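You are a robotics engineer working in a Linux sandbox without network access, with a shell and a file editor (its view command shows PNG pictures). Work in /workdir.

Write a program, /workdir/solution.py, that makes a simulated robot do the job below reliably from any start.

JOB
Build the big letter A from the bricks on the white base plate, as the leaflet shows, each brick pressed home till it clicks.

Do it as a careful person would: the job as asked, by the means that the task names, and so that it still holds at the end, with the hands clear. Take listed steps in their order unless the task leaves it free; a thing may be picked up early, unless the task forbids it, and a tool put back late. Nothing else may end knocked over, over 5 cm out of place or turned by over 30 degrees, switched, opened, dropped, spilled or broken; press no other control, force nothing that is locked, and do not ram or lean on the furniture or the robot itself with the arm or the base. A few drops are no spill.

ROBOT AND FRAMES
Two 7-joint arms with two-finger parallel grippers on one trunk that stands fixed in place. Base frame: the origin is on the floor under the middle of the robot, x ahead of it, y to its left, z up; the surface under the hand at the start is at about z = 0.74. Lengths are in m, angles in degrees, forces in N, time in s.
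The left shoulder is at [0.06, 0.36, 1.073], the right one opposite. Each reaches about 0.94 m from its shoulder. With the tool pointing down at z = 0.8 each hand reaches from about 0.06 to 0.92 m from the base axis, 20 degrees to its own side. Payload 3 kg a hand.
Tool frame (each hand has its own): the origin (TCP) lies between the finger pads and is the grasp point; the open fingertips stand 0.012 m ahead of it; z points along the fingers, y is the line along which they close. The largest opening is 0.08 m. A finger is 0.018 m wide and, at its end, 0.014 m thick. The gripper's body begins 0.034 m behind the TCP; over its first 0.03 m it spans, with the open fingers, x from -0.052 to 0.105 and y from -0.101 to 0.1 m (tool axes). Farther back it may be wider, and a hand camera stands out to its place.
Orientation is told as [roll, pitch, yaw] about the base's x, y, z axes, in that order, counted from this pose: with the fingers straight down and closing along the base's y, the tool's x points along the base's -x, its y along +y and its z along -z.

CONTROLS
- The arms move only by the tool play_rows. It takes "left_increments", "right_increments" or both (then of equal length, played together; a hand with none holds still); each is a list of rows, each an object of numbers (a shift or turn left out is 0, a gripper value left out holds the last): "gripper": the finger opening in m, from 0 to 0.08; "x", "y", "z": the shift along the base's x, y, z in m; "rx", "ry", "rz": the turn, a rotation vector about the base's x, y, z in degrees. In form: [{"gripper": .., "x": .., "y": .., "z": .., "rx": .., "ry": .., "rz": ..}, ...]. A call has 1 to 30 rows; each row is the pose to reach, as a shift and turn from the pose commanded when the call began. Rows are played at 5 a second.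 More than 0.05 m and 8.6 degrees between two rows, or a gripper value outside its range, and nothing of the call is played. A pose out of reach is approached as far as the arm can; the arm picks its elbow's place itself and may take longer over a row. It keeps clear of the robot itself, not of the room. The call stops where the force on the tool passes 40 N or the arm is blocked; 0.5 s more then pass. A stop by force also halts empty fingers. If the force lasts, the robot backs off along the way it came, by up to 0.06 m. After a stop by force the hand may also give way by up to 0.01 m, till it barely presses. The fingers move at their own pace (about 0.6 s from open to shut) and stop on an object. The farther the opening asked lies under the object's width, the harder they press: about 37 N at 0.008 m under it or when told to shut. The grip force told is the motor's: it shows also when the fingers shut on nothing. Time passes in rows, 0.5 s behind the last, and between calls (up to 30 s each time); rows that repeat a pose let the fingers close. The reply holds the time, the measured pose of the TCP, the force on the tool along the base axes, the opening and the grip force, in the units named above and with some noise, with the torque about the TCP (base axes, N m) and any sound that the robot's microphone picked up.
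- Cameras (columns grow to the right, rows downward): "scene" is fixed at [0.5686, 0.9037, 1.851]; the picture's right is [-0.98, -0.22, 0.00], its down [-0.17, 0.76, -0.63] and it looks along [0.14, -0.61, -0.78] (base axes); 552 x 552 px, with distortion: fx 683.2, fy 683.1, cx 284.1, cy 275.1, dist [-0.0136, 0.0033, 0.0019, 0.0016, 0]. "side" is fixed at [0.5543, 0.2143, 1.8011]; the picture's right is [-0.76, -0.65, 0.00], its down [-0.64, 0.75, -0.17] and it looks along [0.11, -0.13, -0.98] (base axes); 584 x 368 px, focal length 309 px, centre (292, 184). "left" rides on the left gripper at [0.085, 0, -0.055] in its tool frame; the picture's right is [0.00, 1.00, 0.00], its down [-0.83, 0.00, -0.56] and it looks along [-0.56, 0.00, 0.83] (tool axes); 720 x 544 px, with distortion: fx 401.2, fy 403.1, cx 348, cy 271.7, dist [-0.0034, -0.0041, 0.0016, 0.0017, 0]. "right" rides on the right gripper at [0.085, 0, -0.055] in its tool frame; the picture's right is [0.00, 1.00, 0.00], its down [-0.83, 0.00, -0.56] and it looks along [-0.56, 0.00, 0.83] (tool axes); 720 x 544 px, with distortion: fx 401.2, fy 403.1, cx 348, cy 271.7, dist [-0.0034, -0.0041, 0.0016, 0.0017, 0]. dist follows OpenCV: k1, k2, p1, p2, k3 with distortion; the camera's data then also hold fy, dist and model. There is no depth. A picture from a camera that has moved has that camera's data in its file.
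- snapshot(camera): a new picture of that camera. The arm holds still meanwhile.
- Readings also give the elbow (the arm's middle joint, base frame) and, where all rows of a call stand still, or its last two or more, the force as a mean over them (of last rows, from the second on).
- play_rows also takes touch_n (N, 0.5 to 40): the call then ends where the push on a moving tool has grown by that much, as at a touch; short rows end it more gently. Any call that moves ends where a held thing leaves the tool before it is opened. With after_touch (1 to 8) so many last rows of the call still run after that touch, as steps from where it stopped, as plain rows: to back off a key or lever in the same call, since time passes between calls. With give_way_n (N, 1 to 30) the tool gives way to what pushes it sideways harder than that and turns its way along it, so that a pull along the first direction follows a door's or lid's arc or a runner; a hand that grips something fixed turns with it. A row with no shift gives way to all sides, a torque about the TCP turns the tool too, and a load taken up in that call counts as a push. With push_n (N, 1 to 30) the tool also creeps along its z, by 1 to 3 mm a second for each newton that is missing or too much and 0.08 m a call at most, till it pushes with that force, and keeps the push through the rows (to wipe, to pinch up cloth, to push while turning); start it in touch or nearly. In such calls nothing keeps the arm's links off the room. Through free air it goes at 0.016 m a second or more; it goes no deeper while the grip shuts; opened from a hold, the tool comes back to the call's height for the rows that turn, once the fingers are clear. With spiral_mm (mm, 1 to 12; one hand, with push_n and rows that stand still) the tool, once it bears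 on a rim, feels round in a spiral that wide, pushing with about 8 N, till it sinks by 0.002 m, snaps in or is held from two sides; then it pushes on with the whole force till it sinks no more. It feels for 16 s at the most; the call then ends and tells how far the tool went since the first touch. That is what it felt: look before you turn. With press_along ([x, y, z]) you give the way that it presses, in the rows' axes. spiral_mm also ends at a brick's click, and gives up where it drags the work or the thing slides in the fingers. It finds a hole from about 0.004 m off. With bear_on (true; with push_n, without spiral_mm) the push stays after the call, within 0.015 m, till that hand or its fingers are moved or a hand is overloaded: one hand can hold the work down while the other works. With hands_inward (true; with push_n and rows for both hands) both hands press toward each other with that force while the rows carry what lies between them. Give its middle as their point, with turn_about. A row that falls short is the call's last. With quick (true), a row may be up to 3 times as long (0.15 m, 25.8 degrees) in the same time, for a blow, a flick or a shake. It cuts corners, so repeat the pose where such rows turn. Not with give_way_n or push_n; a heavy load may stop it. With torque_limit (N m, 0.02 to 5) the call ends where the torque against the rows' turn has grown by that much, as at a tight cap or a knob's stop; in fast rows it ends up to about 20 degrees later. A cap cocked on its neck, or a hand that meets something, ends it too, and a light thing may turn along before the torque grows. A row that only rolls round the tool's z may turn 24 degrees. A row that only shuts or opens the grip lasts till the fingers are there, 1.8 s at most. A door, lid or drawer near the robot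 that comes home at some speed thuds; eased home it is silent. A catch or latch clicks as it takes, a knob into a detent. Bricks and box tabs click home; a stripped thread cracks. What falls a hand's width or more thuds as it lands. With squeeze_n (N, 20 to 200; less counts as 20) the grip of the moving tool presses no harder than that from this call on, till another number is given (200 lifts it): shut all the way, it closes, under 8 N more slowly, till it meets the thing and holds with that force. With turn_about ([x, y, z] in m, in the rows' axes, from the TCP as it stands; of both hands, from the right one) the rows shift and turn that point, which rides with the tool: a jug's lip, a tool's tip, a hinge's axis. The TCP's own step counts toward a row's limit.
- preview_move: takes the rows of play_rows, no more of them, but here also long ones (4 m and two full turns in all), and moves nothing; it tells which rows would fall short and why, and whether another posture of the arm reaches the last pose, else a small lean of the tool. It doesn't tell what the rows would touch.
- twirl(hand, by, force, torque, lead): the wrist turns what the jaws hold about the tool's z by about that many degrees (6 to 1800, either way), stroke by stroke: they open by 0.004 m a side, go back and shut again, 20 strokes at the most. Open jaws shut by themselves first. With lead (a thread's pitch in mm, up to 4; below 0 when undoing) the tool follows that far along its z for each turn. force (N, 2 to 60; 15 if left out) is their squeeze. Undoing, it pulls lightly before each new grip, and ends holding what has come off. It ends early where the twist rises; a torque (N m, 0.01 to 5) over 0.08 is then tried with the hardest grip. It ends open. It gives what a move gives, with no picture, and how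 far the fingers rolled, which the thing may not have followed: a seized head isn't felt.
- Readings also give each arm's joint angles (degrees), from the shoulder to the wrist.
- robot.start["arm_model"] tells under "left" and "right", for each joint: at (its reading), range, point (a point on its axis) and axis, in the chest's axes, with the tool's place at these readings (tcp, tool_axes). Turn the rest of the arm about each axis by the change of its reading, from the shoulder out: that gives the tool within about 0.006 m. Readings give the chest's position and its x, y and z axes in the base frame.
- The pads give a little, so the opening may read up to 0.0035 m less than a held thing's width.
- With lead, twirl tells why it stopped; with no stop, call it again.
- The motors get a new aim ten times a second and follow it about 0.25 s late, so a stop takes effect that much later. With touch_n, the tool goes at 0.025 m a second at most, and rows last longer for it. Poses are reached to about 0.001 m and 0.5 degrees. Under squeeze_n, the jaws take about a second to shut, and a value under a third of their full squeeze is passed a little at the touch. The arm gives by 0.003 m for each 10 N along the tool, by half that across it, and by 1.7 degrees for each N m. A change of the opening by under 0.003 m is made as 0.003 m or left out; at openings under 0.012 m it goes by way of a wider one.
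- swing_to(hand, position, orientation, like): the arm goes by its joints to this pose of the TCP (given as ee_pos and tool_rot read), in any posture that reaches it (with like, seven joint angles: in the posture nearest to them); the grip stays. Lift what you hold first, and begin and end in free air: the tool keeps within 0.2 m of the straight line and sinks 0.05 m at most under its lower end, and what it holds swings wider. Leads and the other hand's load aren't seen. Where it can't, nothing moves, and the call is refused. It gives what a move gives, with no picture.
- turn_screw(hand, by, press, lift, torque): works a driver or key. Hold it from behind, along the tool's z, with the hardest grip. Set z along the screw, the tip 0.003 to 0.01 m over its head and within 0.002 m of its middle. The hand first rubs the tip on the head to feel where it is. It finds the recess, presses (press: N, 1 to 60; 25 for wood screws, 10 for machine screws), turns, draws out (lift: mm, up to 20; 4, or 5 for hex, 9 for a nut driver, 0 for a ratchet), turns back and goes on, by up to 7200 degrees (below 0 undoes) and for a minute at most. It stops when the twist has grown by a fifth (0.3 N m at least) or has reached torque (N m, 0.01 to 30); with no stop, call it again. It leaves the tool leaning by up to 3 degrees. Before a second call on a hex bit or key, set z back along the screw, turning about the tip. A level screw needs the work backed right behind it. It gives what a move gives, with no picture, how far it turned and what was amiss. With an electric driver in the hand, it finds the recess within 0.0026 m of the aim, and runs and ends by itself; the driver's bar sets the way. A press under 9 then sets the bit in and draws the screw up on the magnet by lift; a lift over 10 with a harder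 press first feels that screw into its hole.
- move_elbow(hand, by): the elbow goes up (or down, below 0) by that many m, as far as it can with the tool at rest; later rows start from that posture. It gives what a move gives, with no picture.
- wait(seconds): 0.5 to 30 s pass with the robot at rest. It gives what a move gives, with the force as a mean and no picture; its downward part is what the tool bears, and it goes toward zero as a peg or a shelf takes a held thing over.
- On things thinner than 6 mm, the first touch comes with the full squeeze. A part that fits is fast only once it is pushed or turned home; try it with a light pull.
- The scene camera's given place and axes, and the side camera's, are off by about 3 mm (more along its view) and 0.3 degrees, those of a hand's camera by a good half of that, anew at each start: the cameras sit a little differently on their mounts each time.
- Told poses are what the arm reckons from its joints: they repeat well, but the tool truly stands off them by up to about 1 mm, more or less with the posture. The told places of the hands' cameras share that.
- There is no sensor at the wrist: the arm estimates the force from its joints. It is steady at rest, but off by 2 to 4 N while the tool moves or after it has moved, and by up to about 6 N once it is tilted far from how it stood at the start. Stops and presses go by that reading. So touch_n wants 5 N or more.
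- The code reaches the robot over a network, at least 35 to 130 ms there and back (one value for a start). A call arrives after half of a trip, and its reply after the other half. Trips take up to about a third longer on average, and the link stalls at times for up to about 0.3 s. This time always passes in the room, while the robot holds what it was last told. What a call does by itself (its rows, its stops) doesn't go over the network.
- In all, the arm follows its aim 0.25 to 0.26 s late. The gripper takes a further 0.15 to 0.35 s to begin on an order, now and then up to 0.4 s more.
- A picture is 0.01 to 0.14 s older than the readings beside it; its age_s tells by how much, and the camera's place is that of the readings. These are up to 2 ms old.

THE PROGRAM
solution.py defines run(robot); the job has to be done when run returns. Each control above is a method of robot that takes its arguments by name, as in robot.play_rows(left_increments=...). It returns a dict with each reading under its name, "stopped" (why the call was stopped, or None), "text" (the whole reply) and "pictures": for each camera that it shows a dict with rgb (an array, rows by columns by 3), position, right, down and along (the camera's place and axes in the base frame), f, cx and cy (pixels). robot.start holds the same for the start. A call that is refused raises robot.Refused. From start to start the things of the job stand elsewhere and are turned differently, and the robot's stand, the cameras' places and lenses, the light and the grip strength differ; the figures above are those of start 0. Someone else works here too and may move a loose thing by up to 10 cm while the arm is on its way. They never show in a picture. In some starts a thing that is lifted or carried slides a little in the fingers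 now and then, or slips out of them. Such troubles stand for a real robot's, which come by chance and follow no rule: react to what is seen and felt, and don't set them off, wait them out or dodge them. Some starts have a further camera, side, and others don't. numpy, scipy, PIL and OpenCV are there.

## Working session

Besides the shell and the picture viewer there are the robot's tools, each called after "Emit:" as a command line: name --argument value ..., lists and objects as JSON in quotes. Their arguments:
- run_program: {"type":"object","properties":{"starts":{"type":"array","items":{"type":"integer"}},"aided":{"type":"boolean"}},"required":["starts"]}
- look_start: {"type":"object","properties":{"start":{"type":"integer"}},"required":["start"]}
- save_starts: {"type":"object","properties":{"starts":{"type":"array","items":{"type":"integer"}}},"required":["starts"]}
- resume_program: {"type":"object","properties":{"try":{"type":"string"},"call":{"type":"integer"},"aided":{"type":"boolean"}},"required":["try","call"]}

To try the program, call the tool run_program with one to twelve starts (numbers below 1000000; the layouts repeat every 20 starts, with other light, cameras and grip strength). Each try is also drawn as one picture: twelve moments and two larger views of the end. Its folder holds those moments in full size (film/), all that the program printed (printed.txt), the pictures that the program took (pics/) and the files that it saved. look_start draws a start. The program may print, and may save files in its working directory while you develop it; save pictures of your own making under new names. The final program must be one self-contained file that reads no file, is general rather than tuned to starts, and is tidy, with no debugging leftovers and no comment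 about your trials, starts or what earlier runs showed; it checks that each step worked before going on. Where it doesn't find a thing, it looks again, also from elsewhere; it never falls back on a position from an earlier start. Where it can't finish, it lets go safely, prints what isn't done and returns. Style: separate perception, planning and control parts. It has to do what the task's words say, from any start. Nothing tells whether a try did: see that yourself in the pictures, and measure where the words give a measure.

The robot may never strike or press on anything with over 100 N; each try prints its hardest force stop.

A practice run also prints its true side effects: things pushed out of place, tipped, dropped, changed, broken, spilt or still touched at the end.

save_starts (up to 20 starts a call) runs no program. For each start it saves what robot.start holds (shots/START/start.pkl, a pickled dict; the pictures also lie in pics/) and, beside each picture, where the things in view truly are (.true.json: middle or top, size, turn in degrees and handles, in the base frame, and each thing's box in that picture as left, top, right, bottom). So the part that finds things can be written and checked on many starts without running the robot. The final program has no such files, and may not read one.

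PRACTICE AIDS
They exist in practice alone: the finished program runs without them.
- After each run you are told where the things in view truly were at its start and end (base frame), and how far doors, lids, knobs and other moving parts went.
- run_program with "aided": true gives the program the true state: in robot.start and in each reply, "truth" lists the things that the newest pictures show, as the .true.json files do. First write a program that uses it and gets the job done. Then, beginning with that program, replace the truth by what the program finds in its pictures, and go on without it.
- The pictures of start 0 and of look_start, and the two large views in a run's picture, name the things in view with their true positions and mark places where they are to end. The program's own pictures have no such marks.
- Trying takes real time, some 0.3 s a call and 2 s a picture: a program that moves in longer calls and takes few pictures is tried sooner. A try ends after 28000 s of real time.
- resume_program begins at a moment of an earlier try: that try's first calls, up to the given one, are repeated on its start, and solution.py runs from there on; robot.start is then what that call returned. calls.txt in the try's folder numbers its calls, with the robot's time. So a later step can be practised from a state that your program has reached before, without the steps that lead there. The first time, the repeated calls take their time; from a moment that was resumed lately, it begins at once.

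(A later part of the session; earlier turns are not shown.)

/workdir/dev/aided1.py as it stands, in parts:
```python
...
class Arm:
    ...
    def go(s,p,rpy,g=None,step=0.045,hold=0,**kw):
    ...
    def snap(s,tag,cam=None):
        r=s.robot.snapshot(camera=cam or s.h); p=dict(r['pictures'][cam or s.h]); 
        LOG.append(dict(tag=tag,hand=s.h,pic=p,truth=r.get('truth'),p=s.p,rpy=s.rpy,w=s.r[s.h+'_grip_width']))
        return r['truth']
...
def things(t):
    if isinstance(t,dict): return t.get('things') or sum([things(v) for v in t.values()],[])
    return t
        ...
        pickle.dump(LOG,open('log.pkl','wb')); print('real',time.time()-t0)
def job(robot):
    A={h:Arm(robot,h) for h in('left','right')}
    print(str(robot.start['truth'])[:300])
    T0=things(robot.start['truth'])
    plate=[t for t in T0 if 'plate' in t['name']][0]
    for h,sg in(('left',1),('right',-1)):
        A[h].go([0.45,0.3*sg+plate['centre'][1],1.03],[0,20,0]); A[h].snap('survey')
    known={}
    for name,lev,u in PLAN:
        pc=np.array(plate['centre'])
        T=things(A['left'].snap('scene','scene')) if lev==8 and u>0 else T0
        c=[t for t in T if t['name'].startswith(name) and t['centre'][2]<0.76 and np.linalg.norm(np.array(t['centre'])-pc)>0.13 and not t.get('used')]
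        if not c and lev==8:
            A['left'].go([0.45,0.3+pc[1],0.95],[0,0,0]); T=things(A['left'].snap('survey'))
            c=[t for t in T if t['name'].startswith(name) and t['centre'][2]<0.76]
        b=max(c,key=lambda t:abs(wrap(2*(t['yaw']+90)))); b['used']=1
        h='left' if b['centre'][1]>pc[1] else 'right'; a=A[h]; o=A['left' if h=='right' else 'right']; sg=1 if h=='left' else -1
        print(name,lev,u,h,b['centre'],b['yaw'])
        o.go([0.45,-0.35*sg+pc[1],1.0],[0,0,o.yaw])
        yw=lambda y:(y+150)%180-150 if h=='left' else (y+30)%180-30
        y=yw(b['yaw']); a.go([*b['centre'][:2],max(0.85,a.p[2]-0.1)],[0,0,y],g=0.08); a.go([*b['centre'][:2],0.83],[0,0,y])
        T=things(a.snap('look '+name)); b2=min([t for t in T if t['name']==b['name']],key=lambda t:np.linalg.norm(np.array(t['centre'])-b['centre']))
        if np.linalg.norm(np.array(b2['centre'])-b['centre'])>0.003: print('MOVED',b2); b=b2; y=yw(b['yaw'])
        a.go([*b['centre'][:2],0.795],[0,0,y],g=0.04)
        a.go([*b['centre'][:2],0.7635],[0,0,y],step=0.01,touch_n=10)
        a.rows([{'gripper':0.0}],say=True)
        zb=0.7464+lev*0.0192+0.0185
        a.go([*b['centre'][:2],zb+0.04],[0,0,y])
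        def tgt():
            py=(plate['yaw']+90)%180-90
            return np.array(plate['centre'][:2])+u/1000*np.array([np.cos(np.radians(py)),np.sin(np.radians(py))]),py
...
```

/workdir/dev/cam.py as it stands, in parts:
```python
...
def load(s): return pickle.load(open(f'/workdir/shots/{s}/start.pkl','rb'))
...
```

```bash
cd /workdir; ls runs/005_start15; sed -e 's/the force on the tool changed.*/touch/' runs/005_start15/printed.txt | head -68 | cut -c1-190
```

```text
calls.txt
film
film.png
log.pkl
pics
printed.txt
solution.py
[{'name': 'white base plate', 'centre': [0.569, -0.073, 0.745], 'size': [0.224, 0.096, 0.011], 'yaw': 177.0, 'tilt': 0, 'foot_top_z': [0.74, 0.751]}, {'name': 'blue two-by-three brick', 'cen
blue two-by-three 0 -72 right [0.58, -0.332, 0.757] -70.0
    12.9 [0.58, -0.3313, 0.7634] [0.3, 0.0, 110.2] [-1.0, -0.1, 0.7] [-0.01, -0.09, 0.12] 0.0307 None 
   held [-0.0026 -0.0002 -0.0066] 177.0 0 [ 0.2  0.1 -2.8] 0.0307
    19.2 [0.5002, -0.068, 0.7732] [-0.2, -0.4, -3.3] [-1.1, 0.5, -0.5] [0.06, -0.36, -0.01] 0.0307 None 
    20.7 [0.5003, -0.0691, 0.7692] [0.1, 0.0, -2.8] [-0.6, 0.0, 0.0] [-0.07, -0.23, 0.04] 0.0307 None stopped in row 5 (right hand): touch
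    22.5 [0.5011, -0.0682, 0.769] [0.3, -0.2, -2.9] [-6.2, -4.2, 23.8] [-0.12, -0.3, 0.07] 0.0307 None 
    24.2 [0.5015, -0.068, 0.7689] [0.3, -0.5, -2.9] [-6.5, -5.9, 31.9] [-0.12, -0.37, -0.08] 0.0307 None 
    40.9 [0.5023, -0.0732, 0.7652] [0.2, 2.4, -1.4] [-0.6, 0.5, 6.0] [0.3, -0.6, 0.15] 0.0307 None 
    42.0 [0.5007, -0.0745, 0.7688] [-0.2, 2.9, -1.6] [-0.2, 0.7, -1.2] [-0.08, -0.18, -0.09] 0.0307 None 
    43.2 [0.5007, -0.0744, 0.7689] [-0.2, 2.9, -1.6] [-0.2, 0.7, -0.4] [-0.09, -0.23, -0.08] 0.0499 None 
    44.1 [0.4997, -0.0697, 0.8148] [0.3, -0.2, -2.9] [0.5, 1.6, 0.4] [0.02, -0.16, -0.16] 0.0499 None 
   end [('white base pla', [0.57, -0.076, 0.745], 178.0, 0), ('blue two-by-th', [0.498, -0.074, 0.759], 178.0, 2)]
blue two-by-three 0 72 left [0.521, 0.283, 0.757] -92.0
    54.7 [0.5212, 0.2827, 0.7635] [-0.2, 0.1, -92.1] [-0.1, 0.2, 0.6] [-0.14, 0.02, 0.13] 0.0307 None 
   held [-0.0009 -0.0006 -0.0072] -2.0 1 [ 0.4  0.1 -2.1] 0.0307
    60.1 [0.6426, -0.0783, 0.7725] [-0.4, 0.0, -1.7] [0.7, -1.1, 0.9] [-0.02, 0.2, 0.12] 0.0307 None 
    61.8 [0.6431, -0.0786, 0.7681] [0.0, 0.3, -1.7] [0.6, -0.2, 0.4] [-0.15, 0.07, 0.11] 0.0307 None stopped in row 6 (left hand): touch
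    63.6 [0.6451, -0.08, 0.7649] [-0.3, 0.1, -1.8] [-5.5, 3.4, 25.0] [0.2, 0.37, 0.16] 0.0307 click 
    64.5 [0.6448, -0.0799, 0.7648] [-0.3, 0.0, -1.8] [1.7, -1.3, 8.7] [-0.37, -0.23, 0.09] 0.0307 None 
    66.1 [0.6446, -0.0797, 0.7648] [-0.3, 0.0, -1.8] [0.1, -0.1, -0.1] [-0.12, 0.13, 0.08] 0.0499 None 
    67.0 [0.6403, -0.0765, 0.8072] [0.4, 0.0, -2.3] [0.2, 0.0, -0.6] [-0.02, 0.06, 0.13] 0.0499 None 
   end [('white base pla', [0.571, -0.078, 0.745], 178.0, 0), ('blue two-by-th', [0.643, -0.08, 0.758], -2.0, 0)]
orange 1 -72 right [0.524, -0.407, 0.757] -175.0
    76.7 [0.5234, -0.407, 0.763] [0.1, 0.0, 4.9] [-0.9, 1.9, 0.8] [-0.34, -0.15, -0.04] 0.0307 None 
   held [-0.0006 -0.0002 -0.0064] 178.0 0 [ 0.   0.2 -1.9] 0.0307
    83.0 [0.4999, -0.0748, 0.7926] [0.0, 0.1, -1.8] [-1.5, 1.3, 0.5] [-0.11, -0.3, -0.02] 0.0307 None 
    84.7 [0.5006, -0.0751, 0.7873] [0.0, 0.2, -1.9] [-1.1, 0.8, 0.5] [0.02, -0.21, 0.08] 0.0307 None stopped in row 5 (right hand): touch
    86.4 [0.5001, -0.0748, 0.7836] [0.4, -0.3, -1.9] [-5.5, -1.9, 25.1] [-0.43, 0.17, -0.03] 0.0307 click, click 
    87.3 [0.5, -0.0748, 0.7835] [0.4, -0.3, -1.9] [-1.2, 1.3, 5.5] [-0.3, -0.36, 0.18] 0.0307 None 
    89.3 [0.5, -0.0748, 0.7835] [0.4, -0.3, -1.9] [-1.5, 0.8, 0.7] [-0.14, -0.31, 0.04] 0.0499 None 
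    90.2 [0.4997, -0.0758, 0.8326] [-0.3, 0.3, -2.4] [-1.4, -1.9, -0.4] [0.08, -0.3, -0.33] 0.0499 None 
   end [('white base pla', [0.571, -0.081, 0.745], -180.0, 0), ('orange two-by-', [0.499, -0.081, 0.777], -180.0, 0)]
orange 1 72 right [0.63, -0.415, 0.757] -104.0
    99.4 [0.6299, -0.4147, 0.7631] [0.0, 0.1, 75.8] [-0.4, -1.3, 1.5] [0.28, -0.29, 0.02] 0.0307 None 
   held [-0.0024  0.0005 -0.0063] -180.0 0 [-0.1 -0.3  0.3] 0.0307
    104.8 [0.6453, -0.0823, 0.7923] [0.0, 0.2, -0.2] [-0.9, 1.1, 1.9] [-0.24, -0.13, 0.09] 0.0307 None 
    106.5 [0.6454, -0.0815, 0.7873] [0.0, 0.2, -0.2] [0.2, 0.6, 2.1] [-0.15, -0.07, 0.08] 0.0307 None stopped in row 6 (right hand): touch
    108.2 [0.647, -0.0807, 0.7839] [0.2, -0.1, -0.2] [-6.4, -3.6, 26.8] [0.2, 0.04, -0.06] 0.0307 click 
    109.2 [0.6468, -0.0807, 0.7838] [0.1, -0.2, -0.2] [-0.2, -0.4, 9.2] [0.16, -0.24, -0.03] 0.0307 None 
    110.7 [0.6468, -0.0807, 0.7838] [0.1, -0.2, -0.2] [-0.7, 0.1, 2.4] [-0.16, -0.14, -0.08] 0.0499 None 
    111.8 [0.6439, -0.0824, 0.8306] [-0.3, 0.2, -0.2] [0.2, 1.0, -0.5] [-0.08, -0.2, -0.12] 0.0499 None 
   end [('white base pla', [0.573, -0.082, 0.745], 180.0, 0), ('orange two-by-', [0.645, -0.082, 0.777], 180.0, 0)]
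red 2 -56 right [0.474, -0.312, 0.757] -99.0
    120.5 [0.4734, -0.3123, 0.7637] [0.4, -0.1, 80.9] [-0.8, -0.9, -0.4] [0.18, -0.4, -0.07] 0.0307 None 
   held [-0.0007  0.0006 -0.0068] -180.0 0 [ 0.2 -0.1  0.3] 0.0307
    126.0 [0.5176, -0.0822, 0.812] [-0.4, 0.0, -0.2] [-0.6, -0.2, 1.1] [0.05, -0.23, 0.11] 0.0307 None 
    127.7 [0.5177, -0.0829, 0.8077] [0.1, -0.2, -0.2] [-1.0, 1.2, 0.6] [0.06, -0.33, 0.1] 0.0307 None stopped in row 5 (right hand): touch
    129.4 [0.5187, -0.0823, 0.8074] [0.7, -0.3, -0.1] [-6.7, -2.8, 22.8] [0.09, -0.26, -0.05] 0.0307 None 
    131.1 [0.519, -0.082, 0.8073] [0.5, -0.5, -0.2] [-4.3, -2.5, 28.0] [-0.21, -0.11, -0.04] 0.0307 None 
    147.9 [0.5173, -0.0836, 0.8075] [0.1, -0.2, -0.3] [-0.5, -3.0, 9.8] [0.21, -0.29, -0.07] 0.0307 None 
    148.8 [0.515, -0.0829, 0.8114] [0.0, -0.2, -0.3] [-0.6, -1.4, 0.8] [0.15, -0.11, -0.11] 0.0307 None 
    149.8 [0.515, -0.0829, 0.8113] [0.0, -0.2, -0.3] [-0.6, -1.4, 0.9] [0.16, -0.12, -0.11] 0.0499 None 
    150.5 [0.5177, -0.0826, 0.8529] [0.0, -0.3, 0.2] [-1.3, 0.4, -2.0] [0.0, -0.18, -0.03] 0.0499 None 
   end [('white base pla', [0.568, -0.07, 0.745], 179.0, 0)]
red 2 56 right [0.568, -0.242, 0.757] -91.0
    159.4 [0.5678, -0.2414, 0.7635] [-0.3, -0.1, 89.2] [-0.3, 3.0, 0.2] [-0.24, -0.23, -0.07] 0.0307 None 
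   held [-0.0009 -0.0005 -0.0073] 179.0 0 [-0.2 -0.1 -0.6] 0.0307
    165.2 [0.6241, -0.0713, 0.8112] [-0.1, -0.1, -1.1] [0.1, 0.7, 0.2] [-0.06, -0.17, -0.09] 0.0307 None 
    166.7 [0.6247, -0.0711, 0.8079] [0.0, -0.1, -1.1] [-0.2, 0.0, -0.5] [-0.04, -0.13, -0.08] 0.0307 None stopped in row 5 (right hand): touch
    168.4 [0.6265, -0.0699, 0.8033] [0.1, -0.3, -1.1] [-3.1, -4.0, 24.4] [0.3, -0.21, 0.0] 0.0307 click 
    169.4 [0.6256, -0.07, 0.8032] [0.1, -0.4, -1.1] [1.2, 0.0, 9.6] [0.16, -0.26, -0.19] 0.0307 None 
    170.9 [0.6253, -0.07, 0.8032] [0.1, -0.3, -1.1] [0.0, -0.1, 1.2] [0.13, -0.2, -0.17] 0.0499 None 
    171.9 [0.6241, -0.0716, 0.85] [0.1, 0.3, -1.2] [-0.2, 1.0, -0.1] [-0.09, -0.07, -0.15] 0.0499 None 
   end [('white base pla', [0.568, -0.069, 0.745], 179.0, 0), ('red two-by-thr', [0.624, -0.07, 0.796], 179.0, 0)]
green 3 -56 left [0.518, 0.202, 0.757] -87.0
    182.4 [0.5181, 0.2022, 0.7635] [0.0, -0.3, -87.2] [0.3, 0.4, -0.7] [-0.19, 0.1, 0.12] 0.0307 None 
   held [ 0.      0.     -0.0062] -1.0 0 [ 0.3  0.1 -1. ] 0.0307
```

View /workdir/runs/005_start15/film.png

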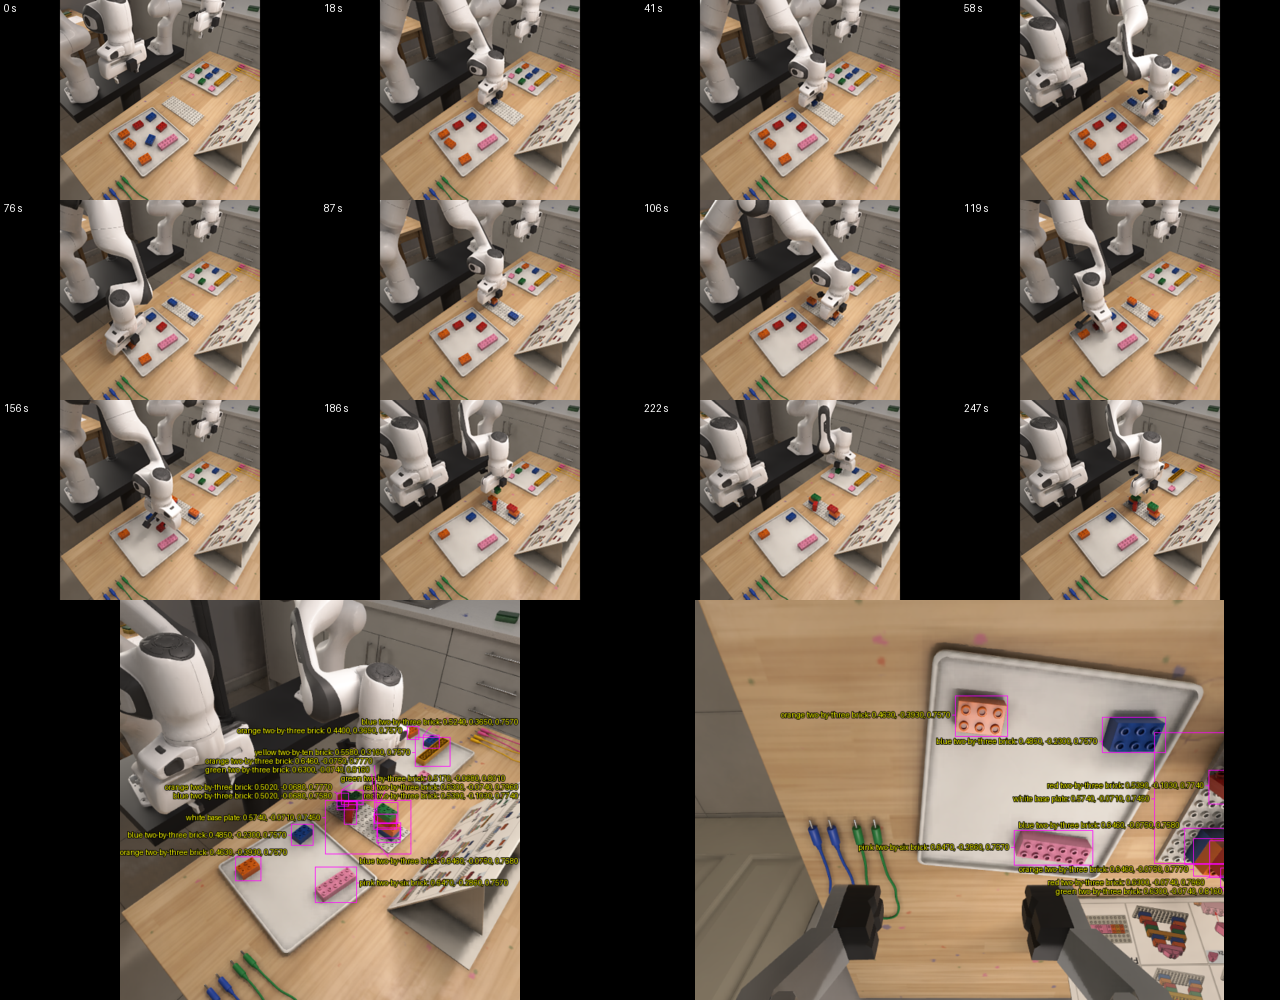

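```bash
cd /workdir; mkdir -p dev/src; cat > dev/src/00_head.py <<'E'
"""Build the big letter A of the leaflet from bricks on the white base plate.

Parts: geometry and models, perception, planning, control, and the job that joins them.
Lengths are in metres, angles in degrees; a pose is a 4 x 4 matrix in the base frame.
"""
import itertools
from collections import namedtuple

import cv2
import numpy as np
from scipy.spatial.transform import Rotation


E
cat > dev/src/10_geo.py <<'E'
# ============================================================ geometry and models

PITCH, BRICK_H, PLATE_H = 0.016, 0.0192, 0.0064
STUD_H, STUD_R, HOLE_R = 0.0044, 0.0047, 0.0029
SEAM = 0.0001          # by which a body's side stands back from the stud grid
SLOPE_TOE = 0.005      # height of a sloped brick's low end
TABLE_Z = 0.74
X, Y, Z = np.eye(3)


def pose(position=(0, 0, 0), rotation=np.eye(3)):
    T = np.eye(4)
    T[:3, :3], T[:3, 3] = rotation, position
    return T


def turn(axis, angle):
    return Rotation.from_rotvec(np.asarray(axis, float) * angle, degrees=True).as_matrix()


def flat_pose(x, y, z, yaw):
    return pose((x, y, z), turn(Z, yaw))


def inverse(T):
    return pose(-T[:3, :3].T @ T[:3, 3], T[:3, :3].T)


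def apply(T, points):
    return np.asarray(points, float) @ T[:3, :3].T + T[:3, 3]


def rotvec(R):
    return Rotation.from_matrix(R).as_rotvec(degrees=True)


def heading(v):
    return np.degrees(np.arctan2(v[1], v[0]))


def wrap(angle, period=360.0):
    return (angle + period / 2) % period - period / 2


def unit(v):
    return v / np.linalg.norm(v, axis=-1, keepdims=True)


def tilt_of(T):
    return np.degrees(np.arccos(np.clip(T[2, 2], -1, 1)))


def box_corners(low, high):
    return np.array(list(itertools.product(*zip(low, high))), float)


class Shape:
    """A brick or the plate: a prism with studs. Its origin is the middle of its underside,
    x runs along its length; a sloped brick has its studs at -x and falls towards +x."""

    def __init__(self, columns, rows, height, sloped=False):
        a, b = columns * PITCH / 2 - SEAM, rows * PITCH / 2 - SEAM
        self.columns, self.sloped, self.height = columns, sloped, height
        self.low, self.high = np.array([-a, -b, 0.0]), np.array([a, b, height])
        self.outer = self.high + STUD_H * Z
        self.centre = (self.low + self.high) / 2
        top = [(a, SLOPE_TOE), (0.0, height)] if sloped else [(a, height)]
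        profile = np.array([(-a, 0.0), (a, 0.0), *top, (-a, height)])
        self.corners = np.array([(x, y, z) for x, z in profile for y in (-b, b)])
        self.studs = np.array([((i - (columns - 1) / 2) * PITCH, (j - (rows - 1) / 2) * PITCH, height + STUD_H)
                               for i in range(1 if sloped else columns) for j in range(rows)])
        self.edges = []     # two ends, and the normals of the two faces that meet there
        sides = unit(np.roll(profile, -1, 0) - profile)
        normals = np.c_[sides[:, 1], 0 * sides[:, 0], -sides[:, 0]]
        for i, (x, z) in enumerate(profile):
            x2, z2 = profile[(i + 1) % len(profile)]
            self.edges.append(np.array([(x, -b, z), (x, b, z), normals[i - 1], normals[i]]))
            self.edges += [np.array([(x, s * b, z), (x2, s * b, z2), normals[i], s * Y]) for s in (-1, 1)]
        ring = np.array([(np.cos(t), np.sin(t), 0) for t in np.arange(8) * np.pi / 4])
        self.hull = np.vstack([self.corners, (self.studs[:, None] + STUD_R * ring).reshape(-1, 3)])


PLATE = Shape(14, 6, PLATE_H)
SHORT, MIDDLE, LONG = (Shape(n, 2, BRICK_H) for n in (3, 6, 10))
SLOPE = Shape(2, 2, BRICK_H, sloped=True)


E
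cat > dev/src/20_view.py <<'E'
# ============================================================ perception

class View:
    """One picture with its camera."""

    def __init__(self, picture):
        u, _, vt = np.linalg.svd(np.array([picture[k] for k in ("right", "down", "along")], float).T)
        self.pose = pose(picture["position"], u @ vt)
        self.eye = self.pose[:3, 3]
        self.f = np.array([picture["f"], picture.get("fy", picture["f"])], float)
        self.c = np.array([picture["cx"], picture["cy"]], float)
        self.dist = np.array(picture.get("dist", np.zeros(5)), float)
        self.rgb = cv2.GaussianBlur(np.asarray(picture["rgb"], np.float32), (0, 0), 0.7)
        self.size = np.array(self.rgb.shape[1::-1])
        self.blockers = []      # boxes (pose, low, high) that hide what lies behind them

    def project(self, points):
        p = (np.asarray(points, float) - self.eye) @ self.pose[:3, :3]
        x, y = np.moveaxis(np.clip(p[..., :2] / np.maximum(p[..., 2:], 1e-4), -2, 2), -1, 0)
        k1, k2, p1, p2, k3 = self.dist
        r2 = x * x + y * y
        radial = 1 + r2 * (k1 + r2 * (k2 + r2 * k3))
        return np.stack([x * radial + 2 * p1 * x * y + p2 * (r2 + 2 * x * x),
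                         y * radial + p1 * (r2 + 2 * y * y) + 2 * p2 * x * y], -1) * self.f + self.c

    def on_level(self, pixel, z):
        """The point at height z that a pixel shows."""
        K = np.array([[self.f[0], 0, self.c[0]], [0, self.f[1], self.c[1]], [0, 0, 1]])
        xy = cv2.undistortPoints(np.array([[pixel]], float), K, self.dist)[0, 0]
        ray = self.pose[:3, :3] @ np.r_[xy, 1]
        return self.eye + ray * (z - self.eye[2]) / min(ray[2], -1e-3)

    def inside(self, pixels, margin=2):
        return np.all((pixels >= margin) & (pixels <= self.size - 1 - margin), -1)

    def shows(self, points, margin=2):
        """Which points are in the picture and not behind a blocker."""
        seen = self.inside(self.project(points), margin)
        for T, low, high in self.blockers:
            back = inverse(T)
            seen &= ~behind_boxes(apply(back, points), apply(back, self.eye), [low], [high])
        return seen


def sample(image, pixels):
    """The image's values at a two-dimensional array of pixels."""
    return cv2.remap(image, pixels.astype(np.float32), None, cv2.INTER_LINEAR, borderMode=cv2.BORDER_REPLICATE)


def behind_boxes(points, eye, lows, highs):
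    """Which points have one of the axis-parallel boxes between them and the eye."""
    way = eye - points
    way = np.where(np.abs(way) < 1e-9, 1e-9, way)[..., None, :]
    a, b = (np.asarray(lows) - points[..., None, :]) / way, (np.asarray(highs) - points[..., None, :]) / way
    enter, leave = np.minimum(a, b).max(-1), np.maximum(a, b).min(-1)
    return np.any((leave > np.maximum(enter, 0)) & (enter < 1), -1)


OUTLINE, CREASE, HOLE = range(3)
Edges = namedtuple("Edges", "points tangents kinds parts")
Fit = namedtuple("Fit", "pose edges hit")


def visible_edges(parts, T, view, spacing=4.0):
    """Points on the edges that a view shows of an assembly of (shape, pose in the assembly) at T."""
    eye = apply(inverse(T), view.eye)
    found, lows, highs = [], [], []
    for index, (shape, place) in enumerate(parts):
        local_eye = apply(inverse(place), eye)
        step = spacing * np.linalg.norm(local_eye - shape.centre) / view.f[0]
        pieces = []
        for a, b, *normals in shape.edges:
            facing = [n @ unit(local_eye - a) > 0.03 for n in normals]
            if any(facing):
                n = max(2, int(np.linalg.norm(b - a) / step))
                pieces.append((a + (np.arange(n)[:, None] + 0.5) / n * (b - a), np.tile(unit(b - a), (n, 1)),
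                               CREASE if all(facing) else OUTLINE))
        studs = shape.studs[unit(local_eye - shape.studs)[:, 2] > 0.25]
        n = int(np.clip(2 * np.pi * HOLE_R / step, 8, 16))
        c, s = np.cos(np.arange(n) * 2 * np.pi / n), np.sin(np.arange(n) * 2 * np.pi / n)
        pieces.append(((studs[:, None] + HOLE_R * np.c_[c, s, 0 * c]).reshape(-1, 3),
                       np.tile(np.c_[-s, c, 0 * c], (len(studs), 1)), HOLE))
        found += [(apply(place, p), t @ place[:3, :3].T, np.full(len(p), kind), np.full(len(p), index))
                  for p, t, kind in pieces]
        solid = np.array([shape.low, shape.high * (0 if shape.sloped else 1, 1, 1)])
        solid = apply(place, solid)
        lows.append(solid.min(0) + 3e-4)
        highs.append(solid.max(0) - 3e-4)
    points, tangents, kinds, owners = (np.concatenate(column) for column in zip(*found))
    keep = view.shows(apply(T, points), 3)
    keep[keep] = ~behind_boxes(points[keep], eye, lows, highs)
    studs = np.vstack([apply(place, shape.studs) for shape, place in parts])
    body = keep & (kinds != HOLE)
    keep[body] = ~behind_boxes(points[body], eye, studs - (STUD_R, STUD_R, STUD_H), studs + (STUD_R, STUD_R, 0))
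    return Edges(points[keep], tangents[keep], kinds[keep], owners[keep])


def find_edges(view, T, edges, reach):
    """For each model point: its pixel, its normal there, how far along that the picture's edge lies,
    and how sure that edge is. A stud's hole is darker than its rim."""
    pixels = view.project(apply(T, edges.points))
    along = unit(view.project(apply(T, edges.points + 1e-4 * edges.tangents)) - pixels + 1e-12)
    normals = np.c_[-along[:, 1], along[:, 0]]
    steps = np.arange(-reach - 1, reach + 1.01, 0.5)
    lines = pixels[:, None] + steps[:, None] * normals[:, None]
    profile = sum(sample(view.rgb, lines + k * along[:, None]) for k in (-1, 0, 1)) / 3
    slope = profile[:, 2:] - profile[:, :-2]
    strength = np.where((edges.kinds == HOLE)[:, None], slope.sum(-1) / 3 ** 0.5, np.linalg.norm(slope, axis=-1))
    left, here, right = strength[:, :-2], strength[:, 1:-1], strength[:, 2:]
    steps = steps[2:-2]
    peaks = np.where((here >= left) & (here > right), np.sqrt(np.maximum(here, 0)), 0)
    best = np.argmax(peaks * np.exp(-0.5 * (steps / (0.8 * reach)) ** 2), 1)
    rows = np.arange(len(best))
    left, here, right = left[rows, best], here[rows, best], right[rows, best]
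    offsets = steps[best] + 0.25 * np.clip((right - left) / np.maximum(2 * here - left - right, 1e-6), -1, 1)
    return pixels, normals, offsets, np.clip((peaks[rows, best] ** 2 - 2.0) / 8.0, 0, 1)


def nudged(T, change, pivot):
    """T shifted and turned (degrees) about a point of its own, in the base's axes."""
    R = turn(change[3:], 1.0)
    point = apply(T, pivot)
    return pose(point + change[:3] + R @ (T[:3, 3] - point), R @ T[:3, :3])


def refine(view, parts, T, slack, reaches=(5, 4, 3, 2, 2, 2)):
    """Fit an assembly's edges to a picture, from the pose T on. slack: how far T may be off
    (three shifts, three turns about the base's axes)."""
    pivot = parts[0][0].centre
    scale = np.r_[[1e-3] * 3, [1.0] * 3]
    prior = 1 / np.r_[np.asarray(slack) / scale, 0.5] ** 2
    start, change = T, np.zeros(7)      # the last number is by how many pixels the holes look wider
    for i, reach in enumerate(reaches):
        if i % 3 == 0:
            edges = visible_edges(parts, T, view)
        if len(edges.points) < 12:
            return Fit(T, edges, np.zeros(len(edges.points), bool))
        pixels, normals, offsets, sure = find_edges(view, T, edges, reach)
        J = np.stack([np.sum((view.project(apply(nudged(T, 0.01 * d, pivot), edges.points)) - pixels) * normals, 1) * 100
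                      for d in np.diag(scale)] + [1.0 * (edges.kinds == HOLE)], 1)
        offsets = offsets - J[:, 6] * change[6]
        step = np.zeros(7)
        for width in (0.5 * reach, 0.35 * reach, 0.25 * reach):
            weights = sure / (1 + ((offsets - J @ step) / width) ** 2) ** 2
            step = np.linalg.solve(J.T * weights @ J + np.diag(prior), J.T @ (weights * offsets) - prior * change)
        change += step
        T = nudged(start, change[:6] * scale, pivot)
    return Fit(T, edges, (np.abs(offsets - J @ step) < 0.9) & (sure > 0.2))


E
cat > dev/build.sh <<'E'
#!/bin/bash
cat /workdir/dev/src/[0-9]*.py > /workdir/dev/lib.py
E
chmod +x dev/build.sh; dev/build.sh
cat > dev/util.py <<'E'
import sys,json,pickle,glob,os
sys.path.insert(0,'/workdir/dev')
from lib import *
np.set_printoptions(precision=2,suppress=True,linewidth=200)
def loadpic(path):
    p=json.load(open(path.replace('.png','.json'))); p['rgb']=cv2.imread(path)[:,:,::-1].copy(); return p
def shape_of(name):
    return PLATE if 'plate' in name else SLOPE if 'sloped' in name else SHORT if 'three' in name else MIDDLE if 'six' in name else LONG
def truth_pose(t):
    return flat_pose(t['centre'][0],t['centre'][1],t['foot_top_z'][0],t['yaw'])
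def draw(view,fits,f=2,crop=None):
    im=cv2.resize(np.clip(view.rgb[:,:,::-1],0,255).astype(np.uint8),None,fx=f,fy=f,interpolation=cv2.INTER_CUBIC)
    for fit in fits:
        uv=(view.project(apply(fit.pose,fit.edges.points))+0.5)*f-0.5
        for p,h in zip(uv,fit.hit): cv2.circle(im,tuple(np.round(p*16).astype(int)),16,(0,255,0) if h else (255,0,255),-1,cv2.LINE_AA,4)
    if crop: im=im[crop[1]*f:crop[3]*f,crop[0]*f:crop[2]*f]
    return im
def show(T): return np.r_[T[:3,3]*1000,Rotation.from_matrix(T[:3,:3]).as_euler('xyz',degrees=True)]
def tile(ims,n,w=None):
    if w: ims=[cv2.resize(i,(w,int(w*i.shape[0]/i.shape[1])),interpolation=cv2.INTER_AREA) for i in ims]
    H=max(i.shape[0] for i in ims);W=max(i.shape[1] for i in ims)
    ims=[cv2.copyMakeBorder(i,0,H-i.shape[0],0,W-i.shape[1],0) for i in ims]
    while len(ims)%n: ims.append(ims[0]*0)
    return np.vstack([np.hstack(ims[i:i+n]) for i in range(0,len(ims),n)])
E
cat > dev/t1.py <<'E'
from util import *
import time
L=pickle.load(open('/workdir/runs/005_start15/log.pkl','rb'))
ims=[]
for e in L:
    v=View(e['pic']); tag=e['tag']
    if tag.startswith('look'):
        t=min(e['truth'],key=lambda t:np.linalg.norm(np.array(t['centre'][:2])-e['p'][:2]))
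        T=truth_pose(t); parts=[(shape_of(t['name']),np.eye(4))]
    elif tag.startswith('above'):
        t=[t for t in e['truth'] if 'plate' in t['name']][0]; T=truth_pose(t); parts=[(PLATE,np.eye(4))]
    else: continue
    t0=time.time()
    f=refine(v,parts,T,[.01,.01,.01,5,5,5],(10,8,6,5,4,3,2,2,2))
    print(tag[:12],e['hand'],show(f.pose)-show(T),[ (round(f.hit[f.edges.kinds==k].mean(),2),(f.edges.kinds==k).sum()) for k in range(3)].__repr__().replace('np.float64','').replace('np.int64',''),round(time.time()-t0,2))
    ims.append(draw(v,[f]))
cv2.imwrite('/workdir/dev/a.png',tile([ims[0][200:900,400:1100],ims[1][:700,400:1100],ims[16][200:900,400:1100],ims[7][:700,400:1100]],2))
E
cd dev; python3 t1.py
```

```text
look blue tw right [-0.73  1.76 -1.45 -0.16  0.61 -0.21] [((1.0), (112)), ((1.0), (20)), ((0.89), (66))] 0.01
above blue t right [ 1.53  0.67  0.47 -0.09  0.25  0.03] [((0.71), (298)), ((1.0), (48)), ((0.53), (732))] 0.05
look blue tw left [-0.76 -1.   -2.42 -0.24 -0.22 -0.53] [((1.0), (112)), ((1.0), (20)), ((0.89), (66))] 0.01
above blue t left [ 0.45 -0.6  -1.34  0.05  0.04  0.25] [((0.95), (239)), ((nan), (0)), ((0.85), (720))] 0.04
look orange right [ 1.59  0.53 -1.02  0.09  0.34 -0.51] [((1.0), (112)), ((1.0), (20)), ((0.97), (66))] 0.01
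above orange right [ 2.19  1.18  0.38 -0.08  0.23  0.12] [((0.64), (284)), ((0.52), (46)), ((0.36), (672))] 0.04
look orange right [-0.27  1.82 -1.04  0.31  0.41  0.02] [((0.98), (112)), ((1.0), (20)), ((0.92), (66))] 0.01
above orange right [  0.97   0.95  -0.02  -0.08   0.27 359.95] [((0.92), (211)), ((nan), (0)), ((0.79), (624))] 0.04
look red right [ 0.15  2.41 -1.16 -0.17  0.25  0.42] [((1.0), (112)), ((1.0), (20)), ((0.92), (66))] 0.01
above red right [ 1.71  1.74  0.33 -0.17  0.15 -0.62] [((0.72), (280)), ((0.13), (45)), ((0.35), (672))] 0.05
look red right [-0.04  2.47 -1.09 -0.43  0.37  0.03] [((1.0), (112)), ((1.0), (20)), ((0.92), (66))] 0.01
above red right [ 1.25  0.7   0.23 -0.04  0.19 -0.13] [((0.85), (203)), ((nan), (0)), ((0.79), (594))] 0.04
look green left [-0.82 -1.94 -2.38 -0.06  0.02  0.12] [((1.0), (112)), ((1.0), (20)), ((0.89), (66))] 0.01
above green left [ 1.98 -1.53 -1.11  0.32  0.31 -0.24] [((0.69), (260)), ((0.71), (42)), ((0.33), (672))] 0.04
look green left [-0.79 -1.73 -2.25 -0.24 -0.21 -0.62] [((1.0), (112)), ((1.0), (20)), ((0.88), (66))] 0.01
above green left [ 1.17 -0.46 -1.41  0.17  0.01 -0.  ] [((0.87), (178)), ((nan), (0)), ((0.76), (540))] 0.04
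look yellow left [-0.69 -0.8  -1.5  -0.13 -0.14  0.19] [((0.91), (256)), ((0.85), (20)), ((0.98), (220))] 0.03
above yellow left [ 1.19 -1.18 -1.24  0.11  0.08 -0.05] [((0.9), (201)), ((nan), (0)), ((0.64), (576))] 0.04/workdir/dev/t1.py:15: RuntimeWarning: Mean of empty slice.
  print(tag[:12],e['hand'],show(f.pose)-show(T),[ (round(f.hit[f.edges.kinds==k].mean(),2),(f.edges.kinds==k).sum()) for k in range(3)].__repr__().replace('np.float64','').replace('np.int64',''),round(time.time()-t0,2))
numpy/_core/_methods.py:144: RuntimeWarning: invalid value encountered in scalar divide
  ret = ret.dtype.type(ret / rcount)
```

View /workdir/dev/a.png

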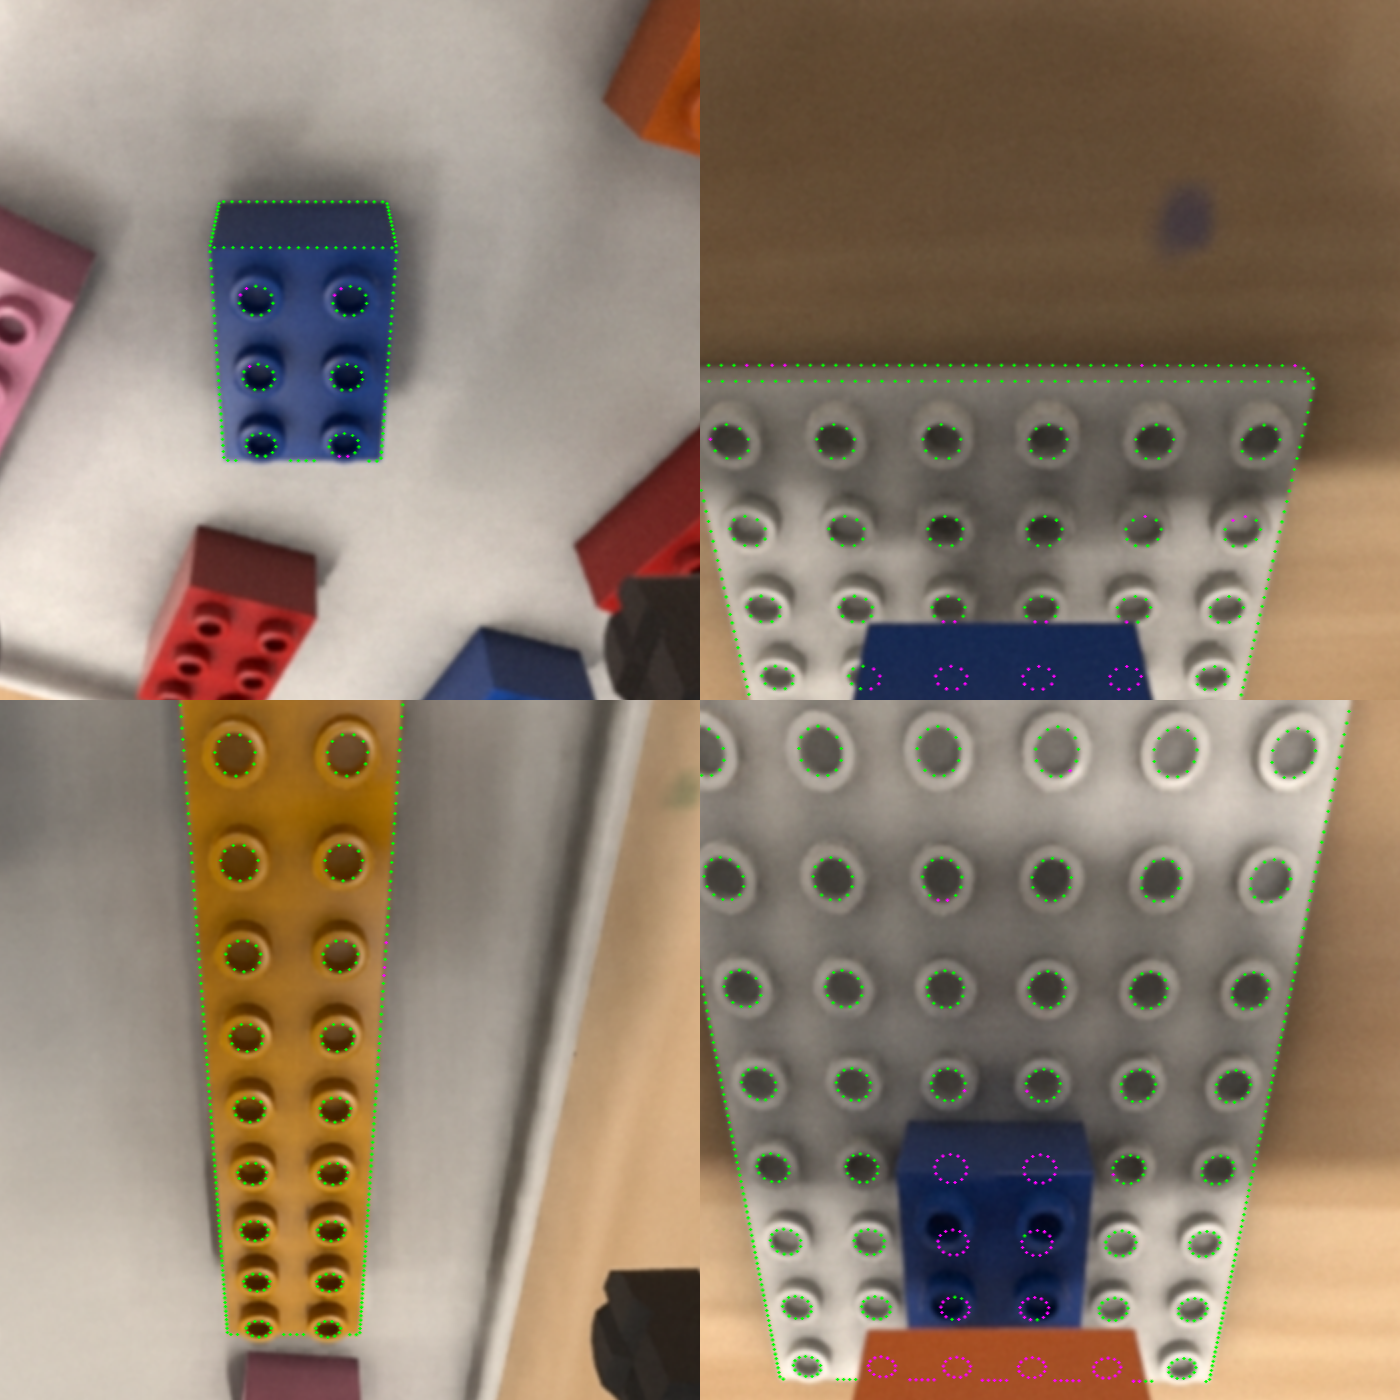

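```bash
cd /workdir; python3 - <<'E'
s=open('dev/aided1.py').read()
s=s[:s.index('def job(robot)')]+'''def job(robot):
    A={h:Arm(robot,h) for h in('left','right')}
    T0=things(robot.start['truth'])
    plate=[t for t in T0 if 'plate' in t['name']][0]; pc=plate['centre']
    allt=list(T0)
    for h,sg in(('left',1),('right',-1)):
        A[h].go([0.50,0.28*sg-0.02,1.08],[0,20,0]); allt+=things(A[h].snap('survey'))
    A['left'].snap('scene','scene')
    rng=np.random.default_rng(int(pc[0]*1e3))
    for h,sg in(('left',1),('right',-1)):
        a=A[h]
        c={tuple(t['centre']):t for t in allt if 'brick' in t['name'] and (t['centre'][1]-pc[1])*sg>0}
        c=list(c.values())
        sl=[t for t in c if 'two-by-two' in t['name']]
        pick=([max(sl,key=lambda t:t['centre'][0])] if sl else [])+[c[rng.integers(len(c))]]
        for b in pick:
            y=(b['yaw']+150)%180-150 if h=='left' else (b['yaw']+30)%180-30
            a.go([*b['centre'][:2],0.92],[0,0,y]); a.go([*b['centre'][:2],0.83],[0,0,y]); a.snap('look '+b['name'])
        a.go([*b['centre'][:2],0.92],[0,0,y])
        a.go([0.45,0.30*sg+pc[1],1.0],[0,0,0])
    a=A['right' if pc[1]<0 else 'left']
    a.go([pc[0]-0.08,pc[1],0.98],[0,10,0]); a.snap('plate')
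'''
open('solution.py','w').write(s)
E
```

```text
(no output)
```

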